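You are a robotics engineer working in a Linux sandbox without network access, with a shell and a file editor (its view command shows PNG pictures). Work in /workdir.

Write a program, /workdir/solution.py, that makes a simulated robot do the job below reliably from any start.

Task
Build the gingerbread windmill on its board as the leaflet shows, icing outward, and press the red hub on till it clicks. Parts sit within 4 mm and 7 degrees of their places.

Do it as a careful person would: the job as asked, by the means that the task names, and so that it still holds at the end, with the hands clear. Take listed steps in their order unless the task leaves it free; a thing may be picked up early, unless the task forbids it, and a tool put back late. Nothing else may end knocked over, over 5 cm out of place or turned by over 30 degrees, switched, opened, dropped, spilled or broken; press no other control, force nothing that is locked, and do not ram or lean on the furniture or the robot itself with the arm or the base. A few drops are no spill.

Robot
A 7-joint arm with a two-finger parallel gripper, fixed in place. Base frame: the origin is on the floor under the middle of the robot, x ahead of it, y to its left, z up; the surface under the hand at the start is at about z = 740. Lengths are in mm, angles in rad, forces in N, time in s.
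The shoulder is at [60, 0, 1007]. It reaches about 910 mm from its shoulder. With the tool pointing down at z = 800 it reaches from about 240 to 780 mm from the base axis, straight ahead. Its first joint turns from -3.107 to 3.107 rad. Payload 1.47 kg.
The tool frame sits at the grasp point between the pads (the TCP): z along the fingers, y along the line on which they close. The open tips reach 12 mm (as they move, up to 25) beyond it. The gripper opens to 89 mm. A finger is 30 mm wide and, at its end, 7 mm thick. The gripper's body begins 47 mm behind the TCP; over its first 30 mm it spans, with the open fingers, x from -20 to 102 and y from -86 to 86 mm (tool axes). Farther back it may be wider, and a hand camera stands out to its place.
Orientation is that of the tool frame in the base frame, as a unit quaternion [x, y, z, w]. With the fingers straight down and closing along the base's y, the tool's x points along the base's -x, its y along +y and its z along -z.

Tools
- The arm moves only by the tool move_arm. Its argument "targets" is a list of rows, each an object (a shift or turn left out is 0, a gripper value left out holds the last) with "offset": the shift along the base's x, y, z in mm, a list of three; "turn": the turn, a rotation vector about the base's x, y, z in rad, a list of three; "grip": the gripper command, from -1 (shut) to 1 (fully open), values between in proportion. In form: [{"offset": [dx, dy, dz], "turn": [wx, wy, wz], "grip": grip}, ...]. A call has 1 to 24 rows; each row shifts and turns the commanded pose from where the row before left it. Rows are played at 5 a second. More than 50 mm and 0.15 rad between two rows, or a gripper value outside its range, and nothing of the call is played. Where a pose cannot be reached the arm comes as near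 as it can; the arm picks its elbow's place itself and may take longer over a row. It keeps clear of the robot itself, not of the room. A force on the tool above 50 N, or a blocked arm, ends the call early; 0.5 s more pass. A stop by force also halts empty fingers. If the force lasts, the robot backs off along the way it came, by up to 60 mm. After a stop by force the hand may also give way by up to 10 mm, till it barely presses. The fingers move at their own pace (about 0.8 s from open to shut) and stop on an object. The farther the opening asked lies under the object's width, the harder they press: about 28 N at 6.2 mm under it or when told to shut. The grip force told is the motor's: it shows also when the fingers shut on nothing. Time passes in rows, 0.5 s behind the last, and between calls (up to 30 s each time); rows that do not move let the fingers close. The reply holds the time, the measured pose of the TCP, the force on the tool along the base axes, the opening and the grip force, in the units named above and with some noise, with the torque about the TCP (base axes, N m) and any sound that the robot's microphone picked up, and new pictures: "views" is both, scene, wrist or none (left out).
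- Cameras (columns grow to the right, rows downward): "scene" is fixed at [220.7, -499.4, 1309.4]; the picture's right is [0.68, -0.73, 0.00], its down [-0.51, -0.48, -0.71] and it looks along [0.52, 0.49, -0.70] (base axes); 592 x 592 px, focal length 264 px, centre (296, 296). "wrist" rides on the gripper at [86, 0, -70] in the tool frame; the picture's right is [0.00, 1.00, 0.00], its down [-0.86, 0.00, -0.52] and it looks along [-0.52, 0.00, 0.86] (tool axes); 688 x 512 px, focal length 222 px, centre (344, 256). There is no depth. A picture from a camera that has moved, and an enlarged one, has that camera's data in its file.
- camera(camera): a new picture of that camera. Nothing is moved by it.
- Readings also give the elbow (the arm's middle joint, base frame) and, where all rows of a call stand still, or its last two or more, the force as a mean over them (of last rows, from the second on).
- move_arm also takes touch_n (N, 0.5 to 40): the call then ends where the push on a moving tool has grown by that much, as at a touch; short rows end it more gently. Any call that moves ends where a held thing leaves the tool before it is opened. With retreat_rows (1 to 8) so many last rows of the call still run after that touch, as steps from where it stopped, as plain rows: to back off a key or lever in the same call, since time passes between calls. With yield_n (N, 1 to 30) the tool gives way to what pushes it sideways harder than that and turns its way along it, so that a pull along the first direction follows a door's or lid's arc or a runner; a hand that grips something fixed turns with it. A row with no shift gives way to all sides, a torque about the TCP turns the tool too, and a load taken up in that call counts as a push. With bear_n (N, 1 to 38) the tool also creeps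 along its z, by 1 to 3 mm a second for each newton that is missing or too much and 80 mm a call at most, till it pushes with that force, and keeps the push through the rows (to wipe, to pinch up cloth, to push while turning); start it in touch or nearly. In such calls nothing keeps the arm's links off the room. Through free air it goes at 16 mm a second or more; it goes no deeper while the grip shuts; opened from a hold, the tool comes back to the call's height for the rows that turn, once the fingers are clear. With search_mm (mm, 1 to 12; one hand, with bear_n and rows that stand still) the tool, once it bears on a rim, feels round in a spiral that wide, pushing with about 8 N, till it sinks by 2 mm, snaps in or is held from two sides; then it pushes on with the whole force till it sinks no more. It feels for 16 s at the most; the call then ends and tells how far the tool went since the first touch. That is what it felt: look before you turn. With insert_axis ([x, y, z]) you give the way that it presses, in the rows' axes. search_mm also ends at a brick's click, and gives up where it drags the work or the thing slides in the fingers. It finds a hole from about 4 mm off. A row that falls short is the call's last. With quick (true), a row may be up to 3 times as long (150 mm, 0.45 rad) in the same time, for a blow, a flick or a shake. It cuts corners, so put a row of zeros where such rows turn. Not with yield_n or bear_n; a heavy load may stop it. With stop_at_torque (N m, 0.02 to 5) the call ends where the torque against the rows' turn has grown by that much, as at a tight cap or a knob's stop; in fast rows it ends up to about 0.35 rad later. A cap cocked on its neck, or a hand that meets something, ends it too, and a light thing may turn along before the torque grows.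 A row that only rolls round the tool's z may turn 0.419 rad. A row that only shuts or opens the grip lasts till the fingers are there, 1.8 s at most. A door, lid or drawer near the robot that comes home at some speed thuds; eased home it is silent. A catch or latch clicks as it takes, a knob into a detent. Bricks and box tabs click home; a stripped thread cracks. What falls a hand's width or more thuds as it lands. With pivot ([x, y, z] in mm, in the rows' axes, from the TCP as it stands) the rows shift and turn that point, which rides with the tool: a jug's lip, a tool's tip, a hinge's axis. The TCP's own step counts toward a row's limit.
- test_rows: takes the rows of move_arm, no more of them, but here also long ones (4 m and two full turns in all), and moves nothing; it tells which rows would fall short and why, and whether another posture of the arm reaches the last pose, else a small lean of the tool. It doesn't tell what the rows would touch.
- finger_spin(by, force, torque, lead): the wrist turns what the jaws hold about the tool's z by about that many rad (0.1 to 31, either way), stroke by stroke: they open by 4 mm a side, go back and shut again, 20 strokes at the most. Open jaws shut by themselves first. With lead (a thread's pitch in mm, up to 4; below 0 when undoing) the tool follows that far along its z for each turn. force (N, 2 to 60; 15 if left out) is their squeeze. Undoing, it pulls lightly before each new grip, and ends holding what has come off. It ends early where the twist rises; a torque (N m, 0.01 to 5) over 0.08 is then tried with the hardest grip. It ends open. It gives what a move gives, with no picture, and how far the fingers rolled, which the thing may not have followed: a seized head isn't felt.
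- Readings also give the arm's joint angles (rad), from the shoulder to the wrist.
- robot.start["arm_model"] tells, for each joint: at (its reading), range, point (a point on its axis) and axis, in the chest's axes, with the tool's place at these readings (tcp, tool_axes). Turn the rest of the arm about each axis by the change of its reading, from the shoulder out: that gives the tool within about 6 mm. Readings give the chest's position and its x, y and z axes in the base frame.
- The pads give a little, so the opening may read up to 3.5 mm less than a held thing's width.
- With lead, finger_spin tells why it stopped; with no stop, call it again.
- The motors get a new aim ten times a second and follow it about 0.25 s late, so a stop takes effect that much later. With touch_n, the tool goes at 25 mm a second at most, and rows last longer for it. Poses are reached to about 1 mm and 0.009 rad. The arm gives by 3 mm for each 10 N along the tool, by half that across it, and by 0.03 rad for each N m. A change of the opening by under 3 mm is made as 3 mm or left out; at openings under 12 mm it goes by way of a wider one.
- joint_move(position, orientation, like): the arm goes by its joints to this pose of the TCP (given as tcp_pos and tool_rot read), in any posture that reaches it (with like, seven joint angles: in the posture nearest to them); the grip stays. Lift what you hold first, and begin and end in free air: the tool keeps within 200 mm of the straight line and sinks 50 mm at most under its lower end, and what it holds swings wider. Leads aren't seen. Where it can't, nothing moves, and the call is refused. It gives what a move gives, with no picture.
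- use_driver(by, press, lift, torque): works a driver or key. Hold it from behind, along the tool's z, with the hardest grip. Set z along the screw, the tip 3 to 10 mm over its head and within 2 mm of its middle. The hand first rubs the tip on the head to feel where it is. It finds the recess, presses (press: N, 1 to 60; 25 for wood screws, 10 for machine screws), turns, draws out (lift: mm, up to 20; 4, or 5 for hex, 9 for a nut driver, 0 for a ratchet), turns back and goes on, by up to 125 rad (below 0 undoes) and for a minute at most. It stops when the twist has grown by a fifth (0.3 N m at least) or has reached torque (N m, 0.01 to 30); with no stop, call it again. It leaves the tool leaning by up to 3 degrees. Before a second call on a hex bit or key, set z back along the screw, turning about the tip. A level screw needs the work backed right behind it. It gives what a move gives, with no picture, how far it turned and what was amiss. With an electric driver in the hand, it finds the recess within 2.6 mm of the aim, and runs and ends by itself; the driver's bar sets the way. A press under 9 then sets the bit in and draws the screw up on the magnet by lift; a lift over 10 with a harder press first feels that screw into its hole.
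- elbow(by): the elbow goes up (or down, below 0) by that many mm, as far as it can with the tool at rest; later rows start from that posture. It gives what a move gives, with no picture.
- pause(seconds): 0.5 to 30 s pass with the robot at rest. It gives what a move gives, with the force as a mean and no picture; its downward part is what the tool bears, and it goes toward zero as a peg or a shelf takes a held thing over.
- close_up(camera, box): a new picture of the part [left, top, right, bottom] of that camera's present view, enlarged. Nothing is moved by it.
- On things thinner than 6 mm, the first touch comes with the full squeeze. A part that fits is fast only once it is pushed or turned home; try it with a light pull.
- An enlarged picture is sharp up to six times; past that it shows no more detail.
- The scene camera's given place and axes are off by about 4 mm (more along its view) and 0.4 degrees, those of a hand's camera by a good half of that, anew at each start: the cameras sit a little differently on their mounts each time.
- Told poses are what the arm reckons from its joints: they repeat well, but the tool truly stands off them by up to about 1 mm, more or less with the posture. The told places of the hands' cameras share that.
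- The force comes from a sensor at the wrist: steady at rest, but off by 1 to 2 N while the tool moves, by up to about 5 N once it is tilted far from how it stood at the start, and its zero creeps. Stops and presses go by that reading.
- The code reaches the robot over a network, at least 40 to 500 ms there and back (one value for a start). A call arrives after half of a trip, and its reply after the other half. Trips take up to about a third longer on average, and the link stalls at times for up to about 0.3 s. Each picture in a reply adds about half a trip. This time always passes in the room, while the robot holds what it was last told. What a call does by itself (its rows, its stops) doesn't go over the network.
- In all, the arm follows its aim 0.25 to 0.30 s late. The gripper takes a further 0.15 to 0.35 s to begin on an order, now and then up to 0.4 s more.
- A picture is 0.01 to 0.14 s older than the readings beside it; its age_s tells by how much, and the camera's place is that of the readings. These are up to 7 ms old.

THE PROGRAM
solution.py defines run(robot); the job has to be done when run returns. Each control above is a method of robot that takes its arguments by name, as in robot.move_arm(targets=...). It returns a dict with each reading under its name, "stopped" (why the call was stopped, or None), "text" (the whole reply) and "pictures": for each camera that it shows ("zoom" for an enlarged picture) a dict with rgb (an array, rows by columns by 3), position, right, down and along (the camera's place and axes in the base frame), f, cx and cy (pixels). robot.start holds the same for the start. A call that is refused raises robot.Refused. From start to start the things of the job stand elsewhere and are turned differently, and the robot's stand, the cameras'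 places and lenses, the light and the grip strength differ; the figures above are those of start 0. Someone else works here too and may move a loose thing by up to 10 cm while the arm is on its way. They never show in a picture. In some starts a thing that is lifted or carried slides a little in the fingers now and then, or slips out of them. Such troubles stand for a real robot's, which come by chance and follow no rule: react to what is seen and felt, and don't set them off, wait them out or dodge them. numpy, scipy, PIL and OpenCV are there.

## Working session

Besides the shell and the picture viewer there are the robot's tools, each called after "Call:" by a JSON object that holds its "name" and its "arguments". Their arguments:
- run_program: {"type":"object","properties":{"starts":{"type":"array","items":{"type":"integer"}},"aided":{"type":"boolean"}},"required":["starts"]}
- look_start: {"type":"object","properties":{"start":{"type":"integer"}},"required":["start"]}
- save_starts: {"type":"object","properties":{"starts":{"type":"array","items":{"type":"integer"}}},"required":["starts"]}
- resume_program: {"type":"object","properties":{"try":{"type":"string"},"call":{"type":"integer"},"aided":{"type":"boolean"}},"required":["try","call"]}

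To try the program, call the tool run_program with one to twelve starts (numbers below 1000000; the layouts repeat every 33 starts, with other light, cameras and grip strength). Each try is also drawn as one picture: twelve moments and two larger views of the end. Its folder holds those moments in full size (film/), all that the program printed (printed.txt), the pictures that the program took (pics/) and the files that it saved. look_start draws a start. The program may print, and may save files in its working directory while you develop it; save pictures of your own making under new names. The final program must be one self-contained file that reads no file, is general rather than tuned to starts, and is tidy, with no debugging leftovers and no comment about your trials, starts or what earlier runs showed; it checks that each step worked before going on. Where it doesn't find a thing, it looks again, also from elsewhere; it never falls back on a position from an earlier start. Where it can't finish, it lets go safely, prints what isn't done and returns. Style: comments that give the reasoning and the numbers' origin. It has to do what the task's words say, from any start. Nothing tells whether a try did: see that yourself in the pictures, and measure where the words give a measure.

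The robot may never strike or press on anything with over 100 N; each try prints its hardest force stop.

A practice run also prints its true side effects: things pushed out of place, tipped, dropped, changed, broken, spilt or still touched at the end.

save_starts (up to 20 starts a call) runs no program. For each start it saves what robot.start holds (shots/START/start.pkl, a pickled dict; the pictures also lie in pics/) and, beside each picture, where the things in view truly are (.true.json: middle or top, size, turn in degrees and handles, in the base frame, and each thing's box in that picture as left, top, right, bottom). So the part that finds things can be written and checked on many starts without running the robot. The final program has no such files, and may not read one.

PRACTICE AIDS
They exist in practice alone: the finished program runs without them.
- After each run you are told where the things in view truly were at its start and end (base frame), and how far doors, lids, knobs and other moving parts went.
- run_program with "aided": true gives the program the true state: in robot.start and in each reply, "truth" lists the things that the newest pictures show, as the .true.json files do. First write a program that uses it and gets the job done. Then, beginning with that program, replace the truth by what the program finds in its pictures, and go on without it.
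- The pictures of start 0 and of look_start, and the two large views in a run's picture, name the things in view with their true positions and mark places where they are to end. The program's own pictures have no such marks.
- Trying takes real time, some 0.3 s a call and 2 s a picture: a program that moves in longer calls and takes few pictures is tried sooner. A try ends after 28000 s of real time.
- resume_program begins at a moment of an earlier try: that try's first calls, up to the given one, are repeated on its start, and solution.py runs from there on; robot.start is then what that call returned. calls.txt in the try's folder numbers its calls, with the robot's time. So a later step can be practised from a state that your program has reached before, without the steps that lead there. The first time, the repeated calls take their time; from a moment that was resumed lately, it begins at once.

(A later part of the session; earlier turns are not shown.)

```bash
cd /workdir; cat src/f_arm.py src/g_rig.py
```

```text
# ------------------------------------------------------------- hand and arm

def reach_of_tips(opening):
    """How far the tips stand beyond the TCP: the fingers swing outward and back as they open."""
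    return float(np.interp(opening, (20, 45, 70, 89), (25, 23.5, 18, 12)))


@functools.lru_cache(maxsize=None)
def hand_boxes(opening):
    """The hand as boxes (pose in the tool frame, half sizes): four for the tips, six links, then the body."""
    def box(x, y, z):
        low, high = np.sort([x, y, z], 1).T
        return pose((low + high) / 2), (high - low) / 2

    def link(a, b, half_width):
        a, b = np.r_[0, a], np.r_[0, b]
        return frame((a + b) / 2, EX, b - a), np.array([half_width, 7, np.linalg.norm(b - a) / 2 + 5])

    inner, tip = opening / 2, reach_of_tips(opening)
    boxes = [box((-15, 15), (side * inner, side * (inner + 7)), (tip - 38, tip)) for side in (1, -1)]
    boxes += [box((-8, 8), (side * inner, side * (inner + 13.5)), (tip - 40, tip - 8)) for side in (1, -1)]
    for side in (1, -1):
        knuckle = (side * (inner + 11), tip - 45)
        boxes += [link(knuckle, (side * (inner + 40), tip - 68), 8), link(knuckle, (side * 14, -58), 14),
                  link((side * (inner + 40), tip - 68), (side * 40, -78), 8)]
    boxes += [box((-21, 27), (-51, 51), (-85, -47)), box((-25, 30), (-50, 50), (-120, -85)),
              box((-39, 39), (-26, 26), (-215, -100)), box((-28, 28), (-42, 42), (-215, -100)),
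              box((-58, -20), (-16, 16), (-120, -78)), box((30, 80), (-10, 10), (-130, -90)),
              box((68, 108), (-24, 24), (-105, -61))]
    return np.array([T for T, _ in boxes]), np.array([half for _, half in boxes])


@functools.lru_cache(maxsize=None)
def hand_solid(opening, whole):
    """The hand as it hides things; its own camera sees no more than the fingers and the body's front."""
    solid = Solid()
    for T, half in list(zip(*hand_boxes(opening)))[:None if whole else 11]:
        solid.box(*np.c_[-half, half], "hand", T)
    return solid.done()


def box_distance(places, halves, points):
    """The least distance from any of the points to any of the boxes; below 0 inside."""
    if len(points) == 0:
        return np.inf
    beyond = np.abs((points - places[:, None, :3, 3]) @ places[:, :3, :3]) - halves[:, None]
    return float(np.min(np.linalg.norm(np.maximum(beyond, 0), axis=-1) + np.minimum(beyond.max(-1), 0)))


class Arm:
    """The arm's kinematics, for many postures at once."""

    MARGIN = 0.12       # rad that are kept from the joints' limits
    STRETCH = 0.50      # the least bend of the elbow joint; the arm is fully stretched at about 0.39
    LEAN_BACK = -0.60   # the upper arm leans back no farther: no camera shows what stands behind the robot

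    def __init__(self, start):
        model, chest = start["arm_model"], frame(start["chest position"], *np.array(start["chest axes"])[[0, 2]])
        self.at = np.array(model["at"])
        self.low, self.high = (np.array(model["range"]) + (self.MARGIN, -self.MARGIN)).T
        self.low[[1, 3]] = self.LEAN_BACK, self.STRETCH
        self.points, self.axes = apply(chest, model["point"]), unit(model["axis"]) @ chest[:3, :3].T
        self.tool = chest @ frame(model["tcp"], *np.array(model["tool_axes"])[[0, 2]])
        self.cross = np.cross(np.eye(3), self.axes[:, None])
        self.shoulder = self.points[0]

    def forward(self, q):
        """The tool's pose, and a point and the direction of each joint's axis."""
        angle = (q - self.at)[..., None, None]
        turns = np.eye(3) + np.sin(angle) * self.cross + (1 - np.cos(angle)) * (self.cross @ self.cross)
        T = np.tile(np.eye(4), (len(q), 1, 1))
        points, axes = np.empty((2, len(q), 7, 3))
        for k, point in enumerate(self.points):
            R = T[:, :3, :3]
            points[:, k], axes[:, k] = R @ point + T[:, :3, 3], R @ self.axes[k]
            T[:, :3, :3] = R @ turns[:, k]
            T[:, :3, 3] = points[:, k] - T[:, :3, :3] @ point
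        return T @ self.tool, points, axes

    def chain(self, q):
        """The line through the links: shoulder, elbow, wrist, and across to the tool's axis."""
        T, joints, _ = self.forward(q)
        return np.concatenate([joints[:, [1, 3, 5]], T[:, None, :3, 3] - 245 * T[:, None, :3, 2]], 1)

    def solid(self, q):
        solid, line = Solid(), self.chain(q[None])[0]
        for a, b in zip(line, line[1:]):
            length = np.linalg.norm(b - a)
            solid.lathe([(0, -35), (55, -35), (55, length + 35), (0, length + 35)], frame(a, (1, 2, 3), b - a), "hand", 8)
        return solid.done()

    def follow(self, goals, q, rounds=30):
        """Postures near q that reach the goals, and which of them do (damped least squares)."""
        q, busy = np.clip(q, self.low, self.high), np.arange(len(q))
        for _ in range(rounds):
            T, points, axes = self.forward(q[busy])
            turn = Rotation.from_matrix(goals[busy, :3, :3] @ T[:, :3, :3].transpose(0, 2, 1)).as_rotvec()
            error = np.c_[(goals[busy, :3, 3] - T[:, :3, 3]) / 300, turn]
            size = np.linalg.norm(error, axis=1)
            J = np.concatenate([np.cross(axes, T[:, None, :3, 3] - points) / 300, axes], 2)
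            pull = (J @ error[..., None])[..., 0]
            J[((q[busy] <= self.low) & (pull < 0)) | ((q[busy] >= self.high) & (pull > 0))] = 0
            damping = np.eye(6) * (1e-4 + 0.05 * size ** 2)[:, None, None]
            step = (J @ np.linalg.solve(J.transpose(0, 2, 1) @ J + damping, error[..., None]))[..., 0]
            step *= np.minimum(1, 0.5 / (np.abs(step).max(1) + 1e-9))[:, None]
            q[busy] = np.clip(q[busy] + step, self.low, self.high)
            busy = busy[size > 1e-3]
            if len(busy) == 0:
                break
        return q, ~np.isin(np.arange(len(q)), busy)

    @staticmethod
    def drawn_in(q):
        """A posture with the same bearing and roll in which the hand hangs high, 450 mm from the shoulder."""
        return np.array([q[0] + 0.5 * q[2], -0.15, 0, 1.65, 0, 1.55, q[6]])

    def strain(self, q):
        """How awkward postures are: elbow off to the side, arm stretched, joints near their limits."""
        near_limit = np.maximum(0.45 - np.minimum(q - self.low, self.high - q), 0)
        straight_wrist = np.maximum(0.5 - np.abs(q[:, 5] + 0.2), 0)
        return (0.5 * q[:, 2] ** 2 + 0.1 * q[:, 4] ** 2 + np.sum(near_limit ** 2 * (5, 1, 5, 10, 5, 5, 10), 1)
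                + 3 * straight_wrist ** 2)

    def postures(self, goals):
        """The easiest posture for each goal, out of several beginnings, and its strain (inf: out of reach)."""
        best, strain = np.zeros((len(goals), 7)), np.full(len(goals), np.inf)
        wrist = goals[:, :3, 3] - 250 * goals[:, :3, 2] - self.shoulder
        bearing = np.arctan2(wrist[:, 1], wrist[:, 0])
        roll = (bearing - np.arctan2(goals[:, 1, 0], goals[:, 0, 0]) + np.pi) % (2 * np.pi) - np.pi
        for swing, other_way in ((0, 0), (0, 1), (0.7, 0), (-0.7, 0)):
            q = np.tile([0, 0.2, swing, 1.4, 0, 1.2, 0], (len(goals), 1))
            q[:, 0], q[:, 6] = bearing - 0.5 * swing, roll - other_way * 2 * np.pi * np.sign(roll)
            todo = np.flatnonzero((strain > 0.4) & (np.linalg.norm(wrist, axis=1) < 760))
            if len(todo):
                q, reached = self.follow(goals[todo], q[todo])
                better = reached & (self.strain(q) < strain[todo])
                best[todo[better]], strain[todo[better]] = q[better], self.strain(q)[better]
        return best, strain

# ---------------------------------------------------------- moving and seeing

TABLE = 740         # height of the table's top, as given


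class Trouble(Exception):
    """A step has not worked out; the message says how."""


class Dropped(Trouble):
    """The part has left the fingers."""


class Slid(Trouble):
    """The part does not sit in the fingers as it was taken."""


class NoWay(Trouble):
    """A move cannot be made; nothing has been touched."""


class Moved(Trouble):
    """The board is not where it was."""


def spread(shift, turn):
    """Six spreads, from those of the shift (mm) and of the turn (degrees)."""
    return np.r_[np.broadcast_to(shift, 3), np.broadcast_to(turn, 3) * DEG]


class Rig:
    """The robot, with what it knows of the things round it."""

    def __init__(self, robot):
        self.robot, self.arm = robot, Arm(robot.start)
        self.wrist, self.scene = (Camera(name, robot.start["pictures"][name]) for name in ("wrist", "scene"))
        self.things = []        # all that stands on the table or is held
        self.held, self.held_opening, self.sounds = None, None, []
        self.hold = Body("hold", None, np.eye(4), HAND)     # sits between the pads and carries the held part
        self.read(robot.start)

    def read(self, reply):
        self.tool = pose(reply["tcp_pos"], Rotation.from_quat(reply["tool_rot"]).as_rotvec())
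        self.q, self.opening, self.grip = np.array(reply["joint angles"]), reply["opening"], reply["finger_force"]
        self.stopped = reply["stopped"]
        self.settled = False
        self.sounds += [reply["heard"]] if reply.get("heard") else []
        if self.held and (self.opening < self.held_opening - 3 or "left the tool" in (self.stopped or "")):
            raise Dropped(f"the {self.let_go().name} slipped out of the fingers")

    def let_go(self):
        part, self.held = self.held, None
        part.place, part.parent = part.at(self.tool), None
        return part

    # Keeping clear

    def cloud(self, but=(), near=None, within=400):
        """Surface points of the things that stand about."""
        clouds = [np.zeros((0, 3))]
        for thing in self.things:
            if thing not in but and thing is not self.held:
                clouds.append(apply(thing.at(), thing.solid.cloud))
        points = np.vstack(clouds)
        return points if near is None else points[np.linalg.norm(points - near, axis=1) < within]

    def hand_room(self, tool, opening, cloud, load=None, enough=25):
        """The room (counted up to `enough`) round the hand and its load, to a cloud and to the table."""
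        places, halves = hand_boxes(round(opening))
        if load is not None:
            solid, place = load
            places = np.r_[places, [place @ pose(solid.middle)]]
            halves = np.r_[halves, [(solid.high - solid.low) / 2]]
        extent = np.einsum("kij,kj->ki", np.abs(places[:, :3, :3]), halves) + enough
        points = apply(inv(tool), cloud)
        points = points[np.all((points > (places[:, :3, 3] - extent).min(0))
                               & (points < (places[:, :3, 3] + extent).max(0)), 1)]
        placed = tool @ places
        lowest = np.min(placed[:, 2, 3] - np.sum(np.abs(placed[:, 2, :3]) * halves, 1))
        # Only the fingers are known to a millimetre; all else has to keep 4 mm more.
        return min(enough, lowest - TABLE, box_distance(places[:4], halves[:4], points),
                   box_distance(places[4:], halves[4:], points) - 4)

    def arm_room(self, q, cloud):
        """The same for the links from the elbow to the hand, which are some 60 mm in radius."""
        chain = self.arm.chain(q)[:, 1:]
        line = np.linspace(chain[:, :-1], chain[:, 1:], 8).reshape(-1, 3)
        cloud = cloud[cloud[:, 2] > line[:, 2].min() - 100]
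        nearest = cKDTree(cloud).query(line)[0].min() if len(cloud) else np.inf
        return min(nearest, line[:, 2].min() - TABLE) - 60

    def load(self):
        return self.held and (self.held.solid, self.held.at(np.eye(4)))

    def free(self, tools, margin):
        cloud = self.cloud()
        return all(self.hand_room(T, self.opening, cloud, self.load(), margin + 1) >= margin for T in tools)

    # Moving

    def glide(self, *legs, **options):
        """Go along straight legs (goal, mm a row). Tells whether nothing stopped the tool."""
        rows, at = [], self.tool
        for goal, pace in legs:
            shift, turn = goal[:3, 3] - at[:3, 3], turn_of(goal @ inv(at))
            count = int(np.ceil(max(np.linalg.norm(shift) / pace, np.linalg.norm(turn) / min(0.12, pace / 150), 1e-3)))
            rows += [dict(offset=(shift / count).tolist(), turn=(turn / count).tolist())] * count
            at = goal
        for first in range(0, len(rows), 24):
            self.read(self.robot.move_arm(targets=rows[first:first + 24], **options))
            if self.stopped:
                return False
        return True

    def jaws(self, opening):
        """The opening follows the command in proportion, from 0 to 89 mm."""
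        self.read(self.robot.move_arm(targets=[dict(grip=float(np.clip(opening / 44.5 - 1, -1, 1)))]))

    def perches(self, tool, q, cloud):
        """A chain of poses (with postures) that leads up and away from the things, by free straight steps."""
        def room(T):
            return self.hand_room(T, self.opening, cloud, self.load(), 40)

        chain = [(tool, q)]
        while len(chain) < 8:
            tool, q = chain[-1]
            inward, margin = unit((self.arm.shoulder - tool[:3, 3]) * (1, 1, 0)), min(room(tool) - 1, 8)
            ways = unit([EZ, EZ + inward, EZ - inward, EZ + np.cross(EZ, inward), EZ - np.cross(EZ, inward),
                         inward + EZ / 4, EZ + 0.4 * inward, EZ - 0.4 * inward, -tool[:3, 2]])
            goals = np.array([shifted(tool, way * 45) for way in ways])
            postures, reached = self.arm.follow(goals, np.tile(q, (len(goals), 1)))
            reached &= np.abs(postures - q).max(1) < 0.7
            worth = np.array([room(T) for T in goals]) + 25 * ways[:, 2] - 10 * self.arm.strain(postures)
            for k in np.argsort(-worth):
                if reached[k] and all(room(between(tool, goals[k], share)) >= margin for share in (0.2, 0.45, 0.7, 1)):
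                    chain.append((goals[k], postures[k]))
                    break
            else:
                break
        return chain

    def swing_is_free(self, a, b, cloud):
        """Joints that turn evenly from a to b must keep 25 mm all round; the model is good to 6 mm."""
        q = np.linspace(a, b, 2 + int(np.abs(b - a).max() / 0.05))
        tools = self.arm.forward(q)[0]
        return all(self.hand_room(T, self.opening, cloud, self.load(), 30) > 25
                   for T in tools[np.argsort(tools[:, 2, 3])]) and self.arm_room(q, cloud) > 25

    def travel(self, goal, q, look=None):
        """Go to a pose and posture: out of the near things in lines, over by the joints, in again in lines.

        `look` is called on the way in, two steps before the goal.
        """
        cloud = self.cloud()[::3]
        starts, ends = self.perches(self.tool, self.q, cloud), self.perches(goal, q, cloud)
        first = min(2, len(ends) - 1) if look else 0
        pairs = sorted(itertools.product(range(len(starts)), range(first, len(ends))), key=sum)
        for detour, (i, j) in itertools.product((False, True), pairs):
            a, b = starts[i][1], ends[j][1]
            stops = [a, self.arm.drawn_in(a), self.arm.drawn_in(b), b] if detour else [a, b]
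            if all(self.swing_is_free(*leg, cloud) for leg in zip(stops, stops[1:])):
                break
        else:
            raise NoWay("there is no free way for the arm")
        self.follow(starts[1:i + 1])
        for stop in stops[1:-1]:
            self.swing(self.arm.forward(stop[None])[0][0], stop)
        self.swing(*ends[j])
        self.follow(ends[first:j][::-1])
        if look:
            look()
        self.follow(ends[:first][::-1])

    def follow(self, perches):
        if not self.glide(*[(tool, 25) for tool, _ in perches]):
            raise Trouble(f"the arm was stopped on its way ({self.stopped})")

    def swing(self, goal, q, depth=0):
        """A move by the joints; one that strays far from the straight line is made in halves."""
        tools = self.arm.forward(np.linspace(self.q, q, 9))[0][:, :3, 3]
        stray = np.linalg.norm(tools - np.linspace(tools[0], tools[-1], 9), axis=1).max()
        try:
            if stray > 160 or tools[:, 2].min() < min(tools[0, 2], tools[-1, 2]) - 35:
                raise self.robot.Refused("too wide a swing")
            self.read(self.robot.joint_move(position=goal[:3, 3].tolist(), like=q.tolist(),
                                            orientation=Rotation.from_matrix(goal[:3, :3]).as_quat().tolist()))
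        except self.robot.Refused as refusal:
            if depth == 3:
                raise NoWay(f"the arm cannot make a move ({refusal})") from None
            half = (self.q + q) / 2
            self.swing(self.arm.forward(half[None])[0][0], half, depth + 1)
            self.swing(goal, q, depth + 1)
        if self.stopped:
            raise Trouble(f"the arm was stopped on its way ({self.stopped})")

    def visit(self, tools, margin=30):
        """Go to the best of some free poses; earlier ones are preferred. Tells whether there was one."""
        tools = np.reshape(tools, (-1, 4, 4))
        q, strain = self.arm.postures(tools)
        cost = strain + 0.03 * np.arange(len(q)) + 0.05 * np.abs(q - self.q).max(1)
        free = (k for k in np.argsort(cost)[:np.isfinite(cost).sum()]
                if self.free([tools[k]], margin) and self.arm_room(q[[k]], self.cloud()) > 30)
        for k in itertools.islice(free, 3):
            with contextlib.suppress(NoWay):
                self.travel(tools[k], q[k])
                return True
        return False

    # Seeing

    def aimed(self, point, turn, slope, distance, bank=0):
        """The tool's pose that has the camera look at a point.

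        The line of sight runs `turn` degrees off the way from the shoulder and `slope` degrees off straight
        down (at -31 the fingers hang plumb); then it is banked sideways.
        """
        ahead = level(heading(point - self.arm.shoulder) + turn * DEG)
        sight = ahead * np.sin(slope * DEG) - EZ * np.cos(slope * DEG)
        return pose(point, ahead * bank * DEG) @ frame(-sight * distance, np.cross(ahead, EZ), sight) @ inv(MOUNT)

    def picture(self, points=None, camera=None):
        """A picture, enlarged (six times at most) to as much as holds the given points."""
        if not self.settled:        # the arm creeps on for a moment after a move
            self.read(self.robot.pause(seconds=0.5))
        self.settled, camera = True, camera or self.wrist
        size = camera.size
        if points is not None:
            p = apply(inv(camera.at(self.tool)), points)
            pixels = np.clip(p[:, :2] / np.maximum(p[:, 2:], 10) * camera.f + size / 2, 0, size)
            half = size * np.clip(np.max((np.ptp(pixels, axis=0) + 20) / size), 1 / 6, 1) / 2
            middle = np.clip((pixels.min(0) + pixels.max(0)) / 2, half, size - half)
        if points is None or half[0] > 0.45 * size[0]:
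            picture = self.robot.camera(camera=camera.name)["pictures"][camera.name]
        else:
            box = np.r_[middle - half, middle + half].tolist()
            picture = self.robot.close_up(camera=camera.name, box=box)["pictures"]["zoom"]
        return self.view(picture, camera, self.tool, self.q)

    def view(self, picture, camera, tool, q):
        robot = [Body("hand", hand_solid(round(self.opening), camera is self.scene), np.eye(4), HAND)]
        if camera is self.scene:
            robot.append(Body("arm", self.arm.solid(q), np.eye(4)))
        return View(picture, camera, tool, robot)

    def shown(self, tool, q):
        """The area of the held part, in pixels, that the scene camera would see with the arm in this posture."""
        view = self.view(self.robot.start["pictures"]["scene"], self.scene, tool, q)
        return np.sum(view.render([self.held] + [t for t in self.hiding(view) if t is not self.held])[1] == 0)

    def hiding(self, view):
        return self.things + view.robot

    def fit(self, views, seen, free, **options):
        return Fit(views, seen, free, self.hiding, **options)
```

```bash
cd /workdir; cat src/i_grasp.py src/j_survey.py src/k_seats.py
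```

```text
# ------------------------------------------------------- choosing the grasps

# pose: the tool in the part's frame; width: of the part between the pads; depth: how far the tips pass its top.
Grasp = collections.namedtuple("Grasp", "cost pose width depth")
# A way to take a part or to set it down: the part's pose, and the shift that frees it from its rack or seat.
Berth = collections.namedtuple("Berth", "cost pose out tag", defaults=[None])
Stance = collections.namedtuple("Stance", "cost berth q")
Plan = collections.namedtuple("Plan", "cost grasp pick drop")

PLAY = 10           # the jaws stand this much wider than the part when they come and go
STANDOFF = 12       # free way left before a part or a seat, for the last look
ACROSS = pose(turn=EZ * np.pi / 2)


def pinches(solid, contact, width, plane, tilts, depths, step):
    """Grasps that close along y of `plane`, on `contact` points that lie in its x and z.

    The tool comes from above, tilted within that plane. A grasp is better the more of the contact
    the pads cover, the shorter the lever of the part's weight, and the more upright the tool.
    """
    found = []
    palm = [a[10:] for a in hand_boxes(round(width))]
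    for tilt, side in itertools.product(tilts, (1, -1)):
        base = plane @ pose(turn=EY * tilt * DEG) @ frame((0, 0, 0), side * EX, -EZ)
        across, _, along = apply(inv(base), contact).T
        body = apply(inv(base), solid.cloud[::2])
        for x, depth in itertools.product(np.arange(-90, 91, step), depths):
            strip = np.abs(across - x) < 14
            if not strip.any():
                continue
            tip = along[strip].min() + depth
            tcp = np.array([x, 0, tip - reach_of_tips(width)])
            covered = strip & (along < tip - 1)
            if covered.any() and box_distance(*palm, body - tcp) > 5:
                lever = np.linalg.norm((contact[covered].mean(0) - contact.mean(0))[:2])
                off_centre = across[covered].mean() - x
                # The camera sees the part's foot better when the tilt brings the camera down.
                cost = (0.5 * (tilt / 45) ** 2 + 0.3 * (lever / 50) ** 2 + 0.3 * (off_centre / 10) ** 2
                        + 0.004 * max(-side * tilt, 0))
                top = body[np.abs(body[:, 0] - x) < 20, 2].min()
                found.append((covered.sum(), cost, base @ pose(tcp), tip - top))
    most = max(f[0] for f in found)
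    return sorted((Grasp(cost + 1.5 * (1 - n / most) ** 2, T, width, depth) for n, cost, T, depth in found
                   if n > 0.18 * most), key=lambda g: g.cost)


def face_points(solid):
    """Points all over the middle plane of a biscuit."""
    loops = [np.float32(loop[:, [0, 2]]) for loop in next(f for f in solid.faces if f[1][1] < -0.99)[0]]
    grid = patch(*np.c_[solid.low, solid.high][[0, 2]], step=2)[:, :2]
    return np.array([(x, 0, z) for x, z in grid if sum(cv2.pointPolygonTest(p, (x, z), False) > 0 for p in loops) == 1])


@functools.lru_cache(maxsize=None)
def grasps_of(kind):
    """Biscuits are taken by their faces, round parts across their axis."""
    if kind == "hub ends":
        disc = patch((-12, 12), (-12, 12), step=1.5)[:, [0, 2, 1]]
        disc = disc[np.linalg.norm(disc, axis=1) < 11] - 8 * EY
        return pinches(SOLIDS["hub"], disc, 16, pose(-8 * EY), [0], (9, 10), 30)
    solid = SOLIDS[kind]
    if kind == "sack":
        return pinches(solid, np.linspace(3 * EZ, 20 * EZ, 18), 28, FLAT, range(0, 61, 10), (7, 10, 13, 16), 5)
    if kind in ("axle", "hub", "stick"):
        ends, width, depths = dict(axle=((-COLLAR, 0), 24, (8, 13)), hub=((-15, 0), 24, (9, 14)),
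                                   stick=((-50, 50), 16, (3.5, 5, 8)))[kind]
        return pinches(solid, np.linspace(*ends, 30)[:, None] * EY, width, ACROSS, range(-40, 41, 10), depths,
                       15 if kind == "stick" else 3)
    return pinches(solid, face_points(solid), 2 * HALF, FLAT, range(-60, 61, 15), (14, 19, 24, 30), 10)


def backed(tool, grasp):
    """The tool drawn back along its fingers till they are clear of the part."""
    return tool @ pose(-EZ * (grasp.depth + STANDOFF))


class End:
    """One end of a carry. Tells how well each grasp serves there, and keeps what it has worked out."""

    def __init__(self, rig, berths, but):
        self.rig, self.berths, self.reachable, self.best = rig, berths, {}, {}
        cloud = rig.cloud(but)
        distance = np.linalg.norm(cloud - berths[0].pose[:3, 3], axis=1)
        self.coarse = cloud[::4]
        self.near = np.vstack([cloud[distance < 130], self.coarse[(distance[::4] >= 130) & (distance[::4] < 400)]])

    def reach(self, grasps):
        """Find the berths at which the arm can come, go and free the part, the easiest first."""
        grasps, arm = [g for g in grasps if id(g) not in self.reachable], self.rig.arm
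        pairs = list(itertools.product(grasps, self.berths))
        if not pairs:
            return
        tools = np.array([berth.pose @ grasp.pose for grasp, berth in pairs])
        q, cost = arm.postures(tools)
        for others in ([backed(T, grasp) for T, (grasp, _) in zip(tools, pairs)],
                       [shifted(T, berth.out) for T, (_, berth) in zip(tools, pairs)]):
            alive = np.flatnonzero(np.isfinite(cost))
            if len(alive):
                there, reached = arm.follow(np.array(others)[alive], q[alive])
                steady = reached & (np.abs(there - q[alive]).max(1) < 1)
                cost[alive] = np.where(steady, np.maximum(cost[alive], arm.strain(there)), np.inf)
        found = [Stance(c + berth.cost, berth, posture) for c, (_, berth), posture in zip(cost, pairs, q)]
        for k, grasp in enumerate(grasps):
            self.reachable[id(grasp)] = sorted(found[k * len(self.berths):][:len(self.berths)], key=lambda s: s.cost)

    def least(self, grasp):
        return self.reachable[id(grasp)][0].cost

    def stance(self, grasp):
        """The cheapest stance once tight places are paid for; it costs infinity if there is none."""
        if id(grasp) not in self.best:
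            best = Stance(np.inf, None, None)
            for stance in self.reachable[id(grasp)]:
                if stance.cost >= best.cost:
                    break
                room = self.room(grasp, stance.berth)
                cost = stance.cost + 0.8 * (1 - room / 6) ** 2
                if room >= 0.7 and cost < best.cost and self.rig.arm_room(stance.q[None], self.coarse) > 12:
                    best = stance._replace(cost=cost)
            self.best[id(grasp)] = best
        return self.best[id(grasp)]

    def room(self, grasp, berth):
        tool, gape, room = berth.pose @ grasp.pose, grasp.width + PLAY, 6
        for T, opening in ([(tool, gape), (tool, grasp.width)]
                           + [(between(tool, backed(tool, grasp), s), gape) for s in (0.5, 1)]
                           + [(shifted(tool, berth.out * s), grasp.width) for s in (0.3, 0.6, 1)]):
            room = self.rig.hand_room(T, opening, self.near, enough=room)
            if room < 0.7:
                break
        return room


def plan(grasps, pick, drop):
    """The cheapest grasp that serves at both ends; the plan costs infinity if there is none."""
    best = Plan(np.inf, None, None, None)
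    for first in range(0, len(grasps), 12):
        # Savings of under 0.3 are not worth a longer search.
        batch = [g for g in grasps[first:first + 12] if g.cost < best.cost - 0.3]
        pick.reach(batch)
        drop.reach(batch)
        for grasp in batch:
            if grasp.cost + pick.least(grasp) + drop.least(grasp) < best.cost:
                if grasp.cost + pick.least(grasp) + drop.stance(grasp).cost < best.cost:
                    here, there = pick.stance(grasp), drop.stance(grasp)
                    best = min(best, Plan(grasp.cost + here.cost + there.cost, grasp, here, there), key=lambda p: p.cost)
    return best

# -------------------------------------------------------- surveying the table

BOARD_TOP, TRAY_TOP = TABLE + 14, TABLE + 8
# Bearings (degrees) and distance from the shoulder of the spots from which the whole table is looked over.
SWEEPS = ((-35, 25, 85), 400), ((115, 55, -5, -65), 480), ((-50, 10, 70), 300)


class Survey:
    """Finds the board, the trays with their parts, the leaflet and the sacks, and finds things again."""

    def __init__(self, rig):
        self.rig = rig
        self.board, self.trays, self.parts = Body("board", SOLIDS["board"], np.eye(4)), [], []

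    def begin(self):
        rig, views = self.rig, []
        rig.jaws(89)
        rig.glide((shifted(rig.tool, EZ * max(1, TABLE + 370 - rig.tool[2, 3])), 45))
        for sweep in SWEEPS:
            views += self.sweep(*sweep)
            rig.things, self.trays = [self.board], []
            if self.find_board(views, rig.arm.shoulder, 900) and self.find_trays(views) and self.find_leaflet(views):
                break
        if not self.trays:
            raise Trouble("the board and the two trays were not found")
        for place in self.likely_places("sack", views, self.board.at()[:3, 3], 750, 2, upright=True):
            self.add(Body("sack", SOLIDS["sack"], place))
        self.calibrate()
        self.fit_trays(views, spread((3, 3, 0.5), (0, 0, 1)))

    def add(self, part):
        self.parts.append(part)
        self.rig.things.append(part)
        return part

    def riders(self, base):
        """A tray or the board, and all that stands on it."""
        return [thing for thing in self.rig.things if thing.rides_on(base)]

    # Looking

    def sweep(self, bearings, radius):
        """Look down from 500 mm, which is above all that stands on the table."""
        rig, views = self.rig, []
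        for bearing in bearings:
            spot = rig.arm.shoulder * (1, 1, 0) + level(bearing * DEG) * radius + EZ * TABLE
            if rig.visit([rig.aimed(spot, 0, -slope, 500) for slope in (6, 12, 18, 24)]):
                views.append(rig.picture())
        return views

    def look_round(self, spot, size):
        """Pictures of all within `size` of a spot, from three sides and by the scene camera."""
        rig, views = self.rig, []
        area = spot + size * np.array(list(itertools.product((-1, 1), (-1, 1), (-0.2, 0.7))))
        for bank in (22, 0, -22):
            if rig.visit([rig.aimed(spot, 0, slope, distance, bank)
                          for distance in size + np.array([130, 230, 330]) for slope in (0, -15, 15, -30, 30, 42)], 50):
                if not rig.held and rig.opening < 80:       # open fingers hide less
                    rig.jaws(89)
                views.append(rig.picture(area))
        return views + [rig.picture(area, rig.scene)]

    def balance(self, views):
        """The board's icing tells the colour of the light; the tints are given for icing at a grey of 185."""
        icing = np.vstack([view.rgb[view.render([self.board] + view.robot)[2] == STUFFS.index("icing")] for view in views])
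        if len(icing) > 500:
            cast = np.float32(np.median(icing, 0) / 185)
            views[0].mount.white = views[0].mount.white * cast
            for view in views:
                view.rgb /= cast

    # The large things

    def find_board(self, views, centre, reach):
        rig, board, riders = self.rig, self.board, self.riders(self.board)
        chart = Chart(views, lambda view: [t for t in rig.hiding(view) if t not in riders], centre, reach, 6)
        built = [("bread", apply(t.place, t.solid.cloud[::12]), 0.2) for t in riders if t.name in ("wall", "gable")]
        for _, board.place in chart.search(board_marks() + built, BOARD_TOP, 120, 2):
            if not self.trays:
                self.balance(views)
            if rig.fit(views, riders, {board: spread((5, 5, 1), (0, 0, 2))}).support[board] > 0.4:
                return True
        return False

    def board_stays(self, view):
        """Whether a picture shows the board where it was, if it shows enough of it."""
        before = self.board.place
        fit = self.rig.fit([view], self.riders(self.board), {self.board: spread((3, 3, 1), (0, 0, 1))})
        (shift, turn), self.board.place = gap(before, self.board.place), before
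        return fit.length[self.board] < 300 or (fit.support[self.board] > 0.4 and shift < 5 and turn < 2 * DEG)

    def follow_board(self):
        """Find the board again, with all that stands on it; someone may have moved it by up to 100 mm."""
        before = self.board.place
        if not self.find_board(self.look_round(before[:3, 3], 270), before[:3, 3], 330):
            self.board.place = before
            raise Trouble("the board was not found again")

    def find_trays(self, views):
        """The two trays look much alike, so they are told apart as a pair."""
        rig = self.rig
        chart = Chart(views, rig.hiding, self.board.at()[:3, 3], 750, 8)
        found = [chart.search(tray_marks(packing), TRAY_TOP, 72, 2, 250) for packing in PACKING]
        pair = max((p for p in itertools.product(*found) if gap(p[0][1], p[1][1])[0] > 250),
                   key=lambda p: p[0][0] + p[1][0])
        if min(score for score, _ in pair) < 0.9:
            return False
        self.trays, self.parts = [Body("tray", solid, place) for solid, (_, place) in zip(TRAYS, pair)], []
        rig.things += self.trays
        for tray, packing in zip(self.trays, PACKING):
            for kind in packing:
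                self.add(Body(kind, SOLIDS[kind], rack_pose(packing, kind), tray))
        self.fit_trays(views, spread((6, 6, 1), (0, 0, 2.5)))
        return True

    def fit_trays(self, views, doubt):
        for tray in self.trays:
            self.rig.fit(views, self.riders(tray), {tray: doubt})

    def find_leaflet(self, views):
        """The leaflet stands near the board, and in the arm's way."""
        rig, found = self.rig, []
        chart = Chart(views, rig.hiding, self.board.at()[:3, 3], 750, 8)
        for score, place in chart.search(leaflet_marks(), TRAY_TOP, 72, 3, 150):
            if gap(place, self.board.at())[0] < 450:
                leaflet = Body("leaflet", LEAFLET, place)
                fit = rig.fit(views, [leaflet], {leaflet: spread((15, 10, 1), (0, 0, 3))})
                if fit.support[leaflet] > 0.45:
                    found.append((score + fit.support[leaflet] * min(1, fit.length[leaflet] / 400), leaflet))
        if found:
            rig.things.append(max(found, key=lambda f: f[0])[1])
        return bool(found)

    def calibrate(self):
        """The cameras' true places: the bare board must lie still when seen from all sides."""
        rig, board = self.rig, self.board
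        for _ in range(3):
            views, sides, middle = [], [], board.at()[:3, 3]
            for turn, slope, bank in ((0, 15, 0), (0, -15, 35), (90, -31, 0), (180, -31, 0), (-90, -31, 0), (0, -15, -35)):
                if rig.visit([rig.aimed(middle, turn + aside, slope + lean, distance, bank)
                              for distance in (220, 280) for aside, lean in ((0, 0), (30, 0), (-30, 0), (0, 15), (0, -15))]):
                    if len(views) in (1, 3):
                        sides.append(rig.picture(apply(board.at(), board.solid.corners), rig.scene))
                    views.append(rig.picture())
            before = board.place
            rig.fit(views, [board], {board: spread((4, 4, 1.5), (0.1, 0.1, 1)), rig.wrist: spread(2.5, 0.25)}, passes=4)
            if len(views) > 3 and all(self.board_stays(view) for view in views):
                self.balance(sides)
                if rig.fit(sides, [board], {rig.scene: spread((4, 4, 6), 0.4)}).support[board] > 0.4:
                    return
            rig.wrist.place, board.place = MOUNT, before
            self.follow_board()
        raise Trouble("the board was not seen well enough to set up the cameras")

    # Loose parts

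    def base_under(self, point):
        """The tray or the board that lies under a point; None for the bare table."""
        return next((base for base in self.trays + [self.board]
                     if np.all(np.abs(apply(inv(base.at()), point)[:2]) < base.solid.high[:2] + 3)), None)

    def likely_places(self, kind, views, centre, reach, count, but=None, upright=False):
        """Poses in which a part of this kind, resting on what lies there, would explain the pictures best."""
        open_to_view = self.trays + [self.board, but]
        chart = Chart(views, lambda view: [t for t in self.rig.hiding(view) if t not in open_to_view], centre, reach, 4)
        places = []
        for attitude in list(attitudes(kind))[:1 if upright else None]:
            round_in_plan = abs(attitude[2, AXES[kind]]) > 0.9 if kind in AXES else False
            for score, place in chart.search(part_marks(kind, attitude), TABLE + 6, 1 if round_in_plan else 36, count, 30):
                base = self.base_under(place[:3, 3])
                place[2, 3] = base.at()[2, 3] if base else TABLE
                places += [(score, place @ attitude)] if score > 0.2 else []
        return [place for _, place in sorted(places, key=lambda p: -p[0])]

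    def make_out(self, part, spot, guesses=()):
        """Look closely round a spot, and give the part the pose there that explains most of its contour."""
        rig, found, before = self.rig, [], part.place
        views = self.look_round(np.r_[spot[:2], TRAY_TOP], 150)
        tries = [(place, spread((8, 2, 2), 3)) for place in guesses]
        tries += [(place, spread(4, 7)) for place in self.likely_places(part.name, views, spot, 260, 2, part)]
        for part.place, doubt in tries:
            rig.fit(views, [part], {part: doubt})
            fit = rig.fit(views, [part], {part: doubt / 2})
            if fit.shows(part) and fit.length[part] > 60:
                found.append((fit.merit(part), part.place))
        part.place = max(found, key=lambda f: f[0])[1] if found else before
        return bool(found)

    def locate(self, part, spot, guesses=()):
        """Find a loose part: near a spot first, then all over the table."""
        part.place, part.parent = part.at(), None
        views, sweeps, spots = [], list(SWEEPS), [spot]
        while not any(self.make_out(part, spot, guesses) for spot in spots):
            if not sweeps:
                raise Trouble(f"a {part.name} was not found")
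            views += self.sweep(*sweeps.pop(0))
            places = self.likely_places(part.name, views, self.board.at()[:3, 3], 750, 1, part)
            spots, guesses = [place[:3, 3] for place in places[:1]], ()
        part.parent = self.base_under(apply(part.place, part.solid.middle))
        if part.parent:
            part.place = inv(part.parent.at()) @ part.place

# ------------------------------------------------------- what the leaflet shows

# pose: of the part on the board (or on a tray); out: the shift that frees it; anchors: the parts that it goes onto.
Seat = collections.namedtuple("Seat", "name kind pose out anchors tray", defaults=[None])


def pair_of(kind, make, out, anchors=()):
    """The seats of a left and a right part; `make` gives the pose for the side's sign along the board's x."""
    return [Seat(f"{side} {kind}", kind, make(sign), out, [a.replace("*", side) for a in anchors])
            for side, sign in (("left", -1), ("right", 1))]


def roof_pose(sign):
    """A roof lies on the gables' 45 degree slopes, with its eave in their notches at (56.2, 98.2)."""
    return frame((sign * 56.2, 30, 98.2), sign * EY, (-sign, 0, 1)) @ pose(-HALF * EY)


WALLS, GABLES = ["left wall", "right wall"], ["front gable", "back gable"]
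STEPS = [
    pair_of("wall", lambda s: pose((34 * s, 30, 0), EZ * s * np.pi / 2), 7 * EZ),
    [Seat("front gable", "gable", pose((0, -6, 0)), 100 * EZ, WALLS),
     Seat("back gable", "gable", pose((0, 66, 0), EZ * np.pi), 100 * EZ, WALLS)],
    [Seat("axle", "axle", pose((0, -9.5, RIDGE)), -86 * EY, GABLES)],
    [Seat("sail", "sail", pose((0, -10.2 - COLLAR - HALF, RIDGE)), -(PIN - COLLAR) * EY, ["axle"])],
    [Seat("hub", "hub", pose((0, -10.5 - STUB, RIDGE)), -(PIN - STUB) * EY, ["axle"])],
    pair_of("roof", roof_pose, 8 * EZ, GABLES),
    [Seat("stick", "stick", pose((0, 30, 158.3)), 6 * EZ, GABLES)],
    pair_of("fork", lambda s: pose((108 * s, 45, 0)), 7 * EZ),
    pair_of("point", lambda s: pose((108 * s, 45, 0), EZ * np.pi / 2), 72 * EZ, ["* fork"]),
    pair_of("fence", lambda s: pose((103 * s, -75, 0)), 7 * EZ),
    pair_of("sack", lambda s: pose((30 * s, -82, 0)), 5 * EZ)]
SEATS = {seat.name: seat for step in STEPS for seat in step}


def resting_places(packing, kind):
    """Poses in which a tray can take a part, and how high the part has to be lifted out of each."""
    if kind == "sack":      # two lanes between the grooves are bare on either tray
        return [(pose((x, y, 0)), 3) for x in (-110, 0, 110) for y in (0, 85)]
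    if kind in ("axle", "stick"):
        return [(rack_pose(packing, kind), 14)] if kind in packing else []
    places = []
    for groove, way in itertools.product(sorted(set(packing) & set(GROOVES)), (0, np.pi)):
        spot, (half, height) = pose((*packing[groove], 0), EZ * way), GROOVES[groove]
        if kind == "hub":       # it lies on the edges of the two rails
            places.append((spot @ pose(EZ * (height + np.sqrt(12 ** 2 - SLOT ** 2)), EZ * np.pi / 2) @ pose(8 * EY), 3))
        elif GROOVES[kind][1] >= height and (kind != "sail" or groove == "sail"):
            places.append((spot @ pose(EZ * RESTING.get(kind, (0,))[0]), height))
    return places


def twins(kind):
    """Turns after which a part looks the same (some of them, where it is round)."""
    flips = [np.eye(4), pose(turn=EZ * np.pi)]
    quarters = [pose(turn=EY * k * np.pi / 2) for k in range(4)]
    rolls = [pose(turn=EY * a * DEG) for a in (0, 20, -20, 40, -40)]
    return dict(fork=flips, point=flips, fence=flips, axle=quarters, hub=rolls,
                sail=[a @ b for a in quarters for b in flips], stick=[a @ b for a in rolls[:3] for b in flips],
                sack=[pose(turn=EZ * a * DEG) for a in range(0, 360, 30)]).get(kind, flips[:1])


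def releases(kind):
    """Where, seen from its seat, a part may be let go, and what that costs."""
    if kind == "roof":
        # A finger is under the roof, so it is set into the notches steeper and falls the last bit.
        return [(0.6 * (a / 20) ** 2, pose((0, HALF, 2 * HALF * np.sin(a * DEG)), EX * a * DEG) @ pose(-HALF * EY))
                for a in (4, 10, 15, 20, 25, 30, 36)]
    lifts = (0, 2, 4) if kind in ("stick", "point") else (0,)
    return [(0.08 * lift, pose(EZ * lift) @ twin) for lift in lifts for twin in twins(kind)]


@functools.lru_cache(maxsize=None)
def contacts(name, anchor):
    """The points of an anchor, in its own frame, that a seated part touches or nearly so."""
    seat, other = SEATS[name], SEATS[anchor]
    part = apply(inv(other.pose) @ seat.pose, SOLIDS[seat.kind].cloud)
    points = SOLIDS[other.kind].cloud
    return points[np.argsort(cKDTree(part).query(points)[0])[:40]]
```

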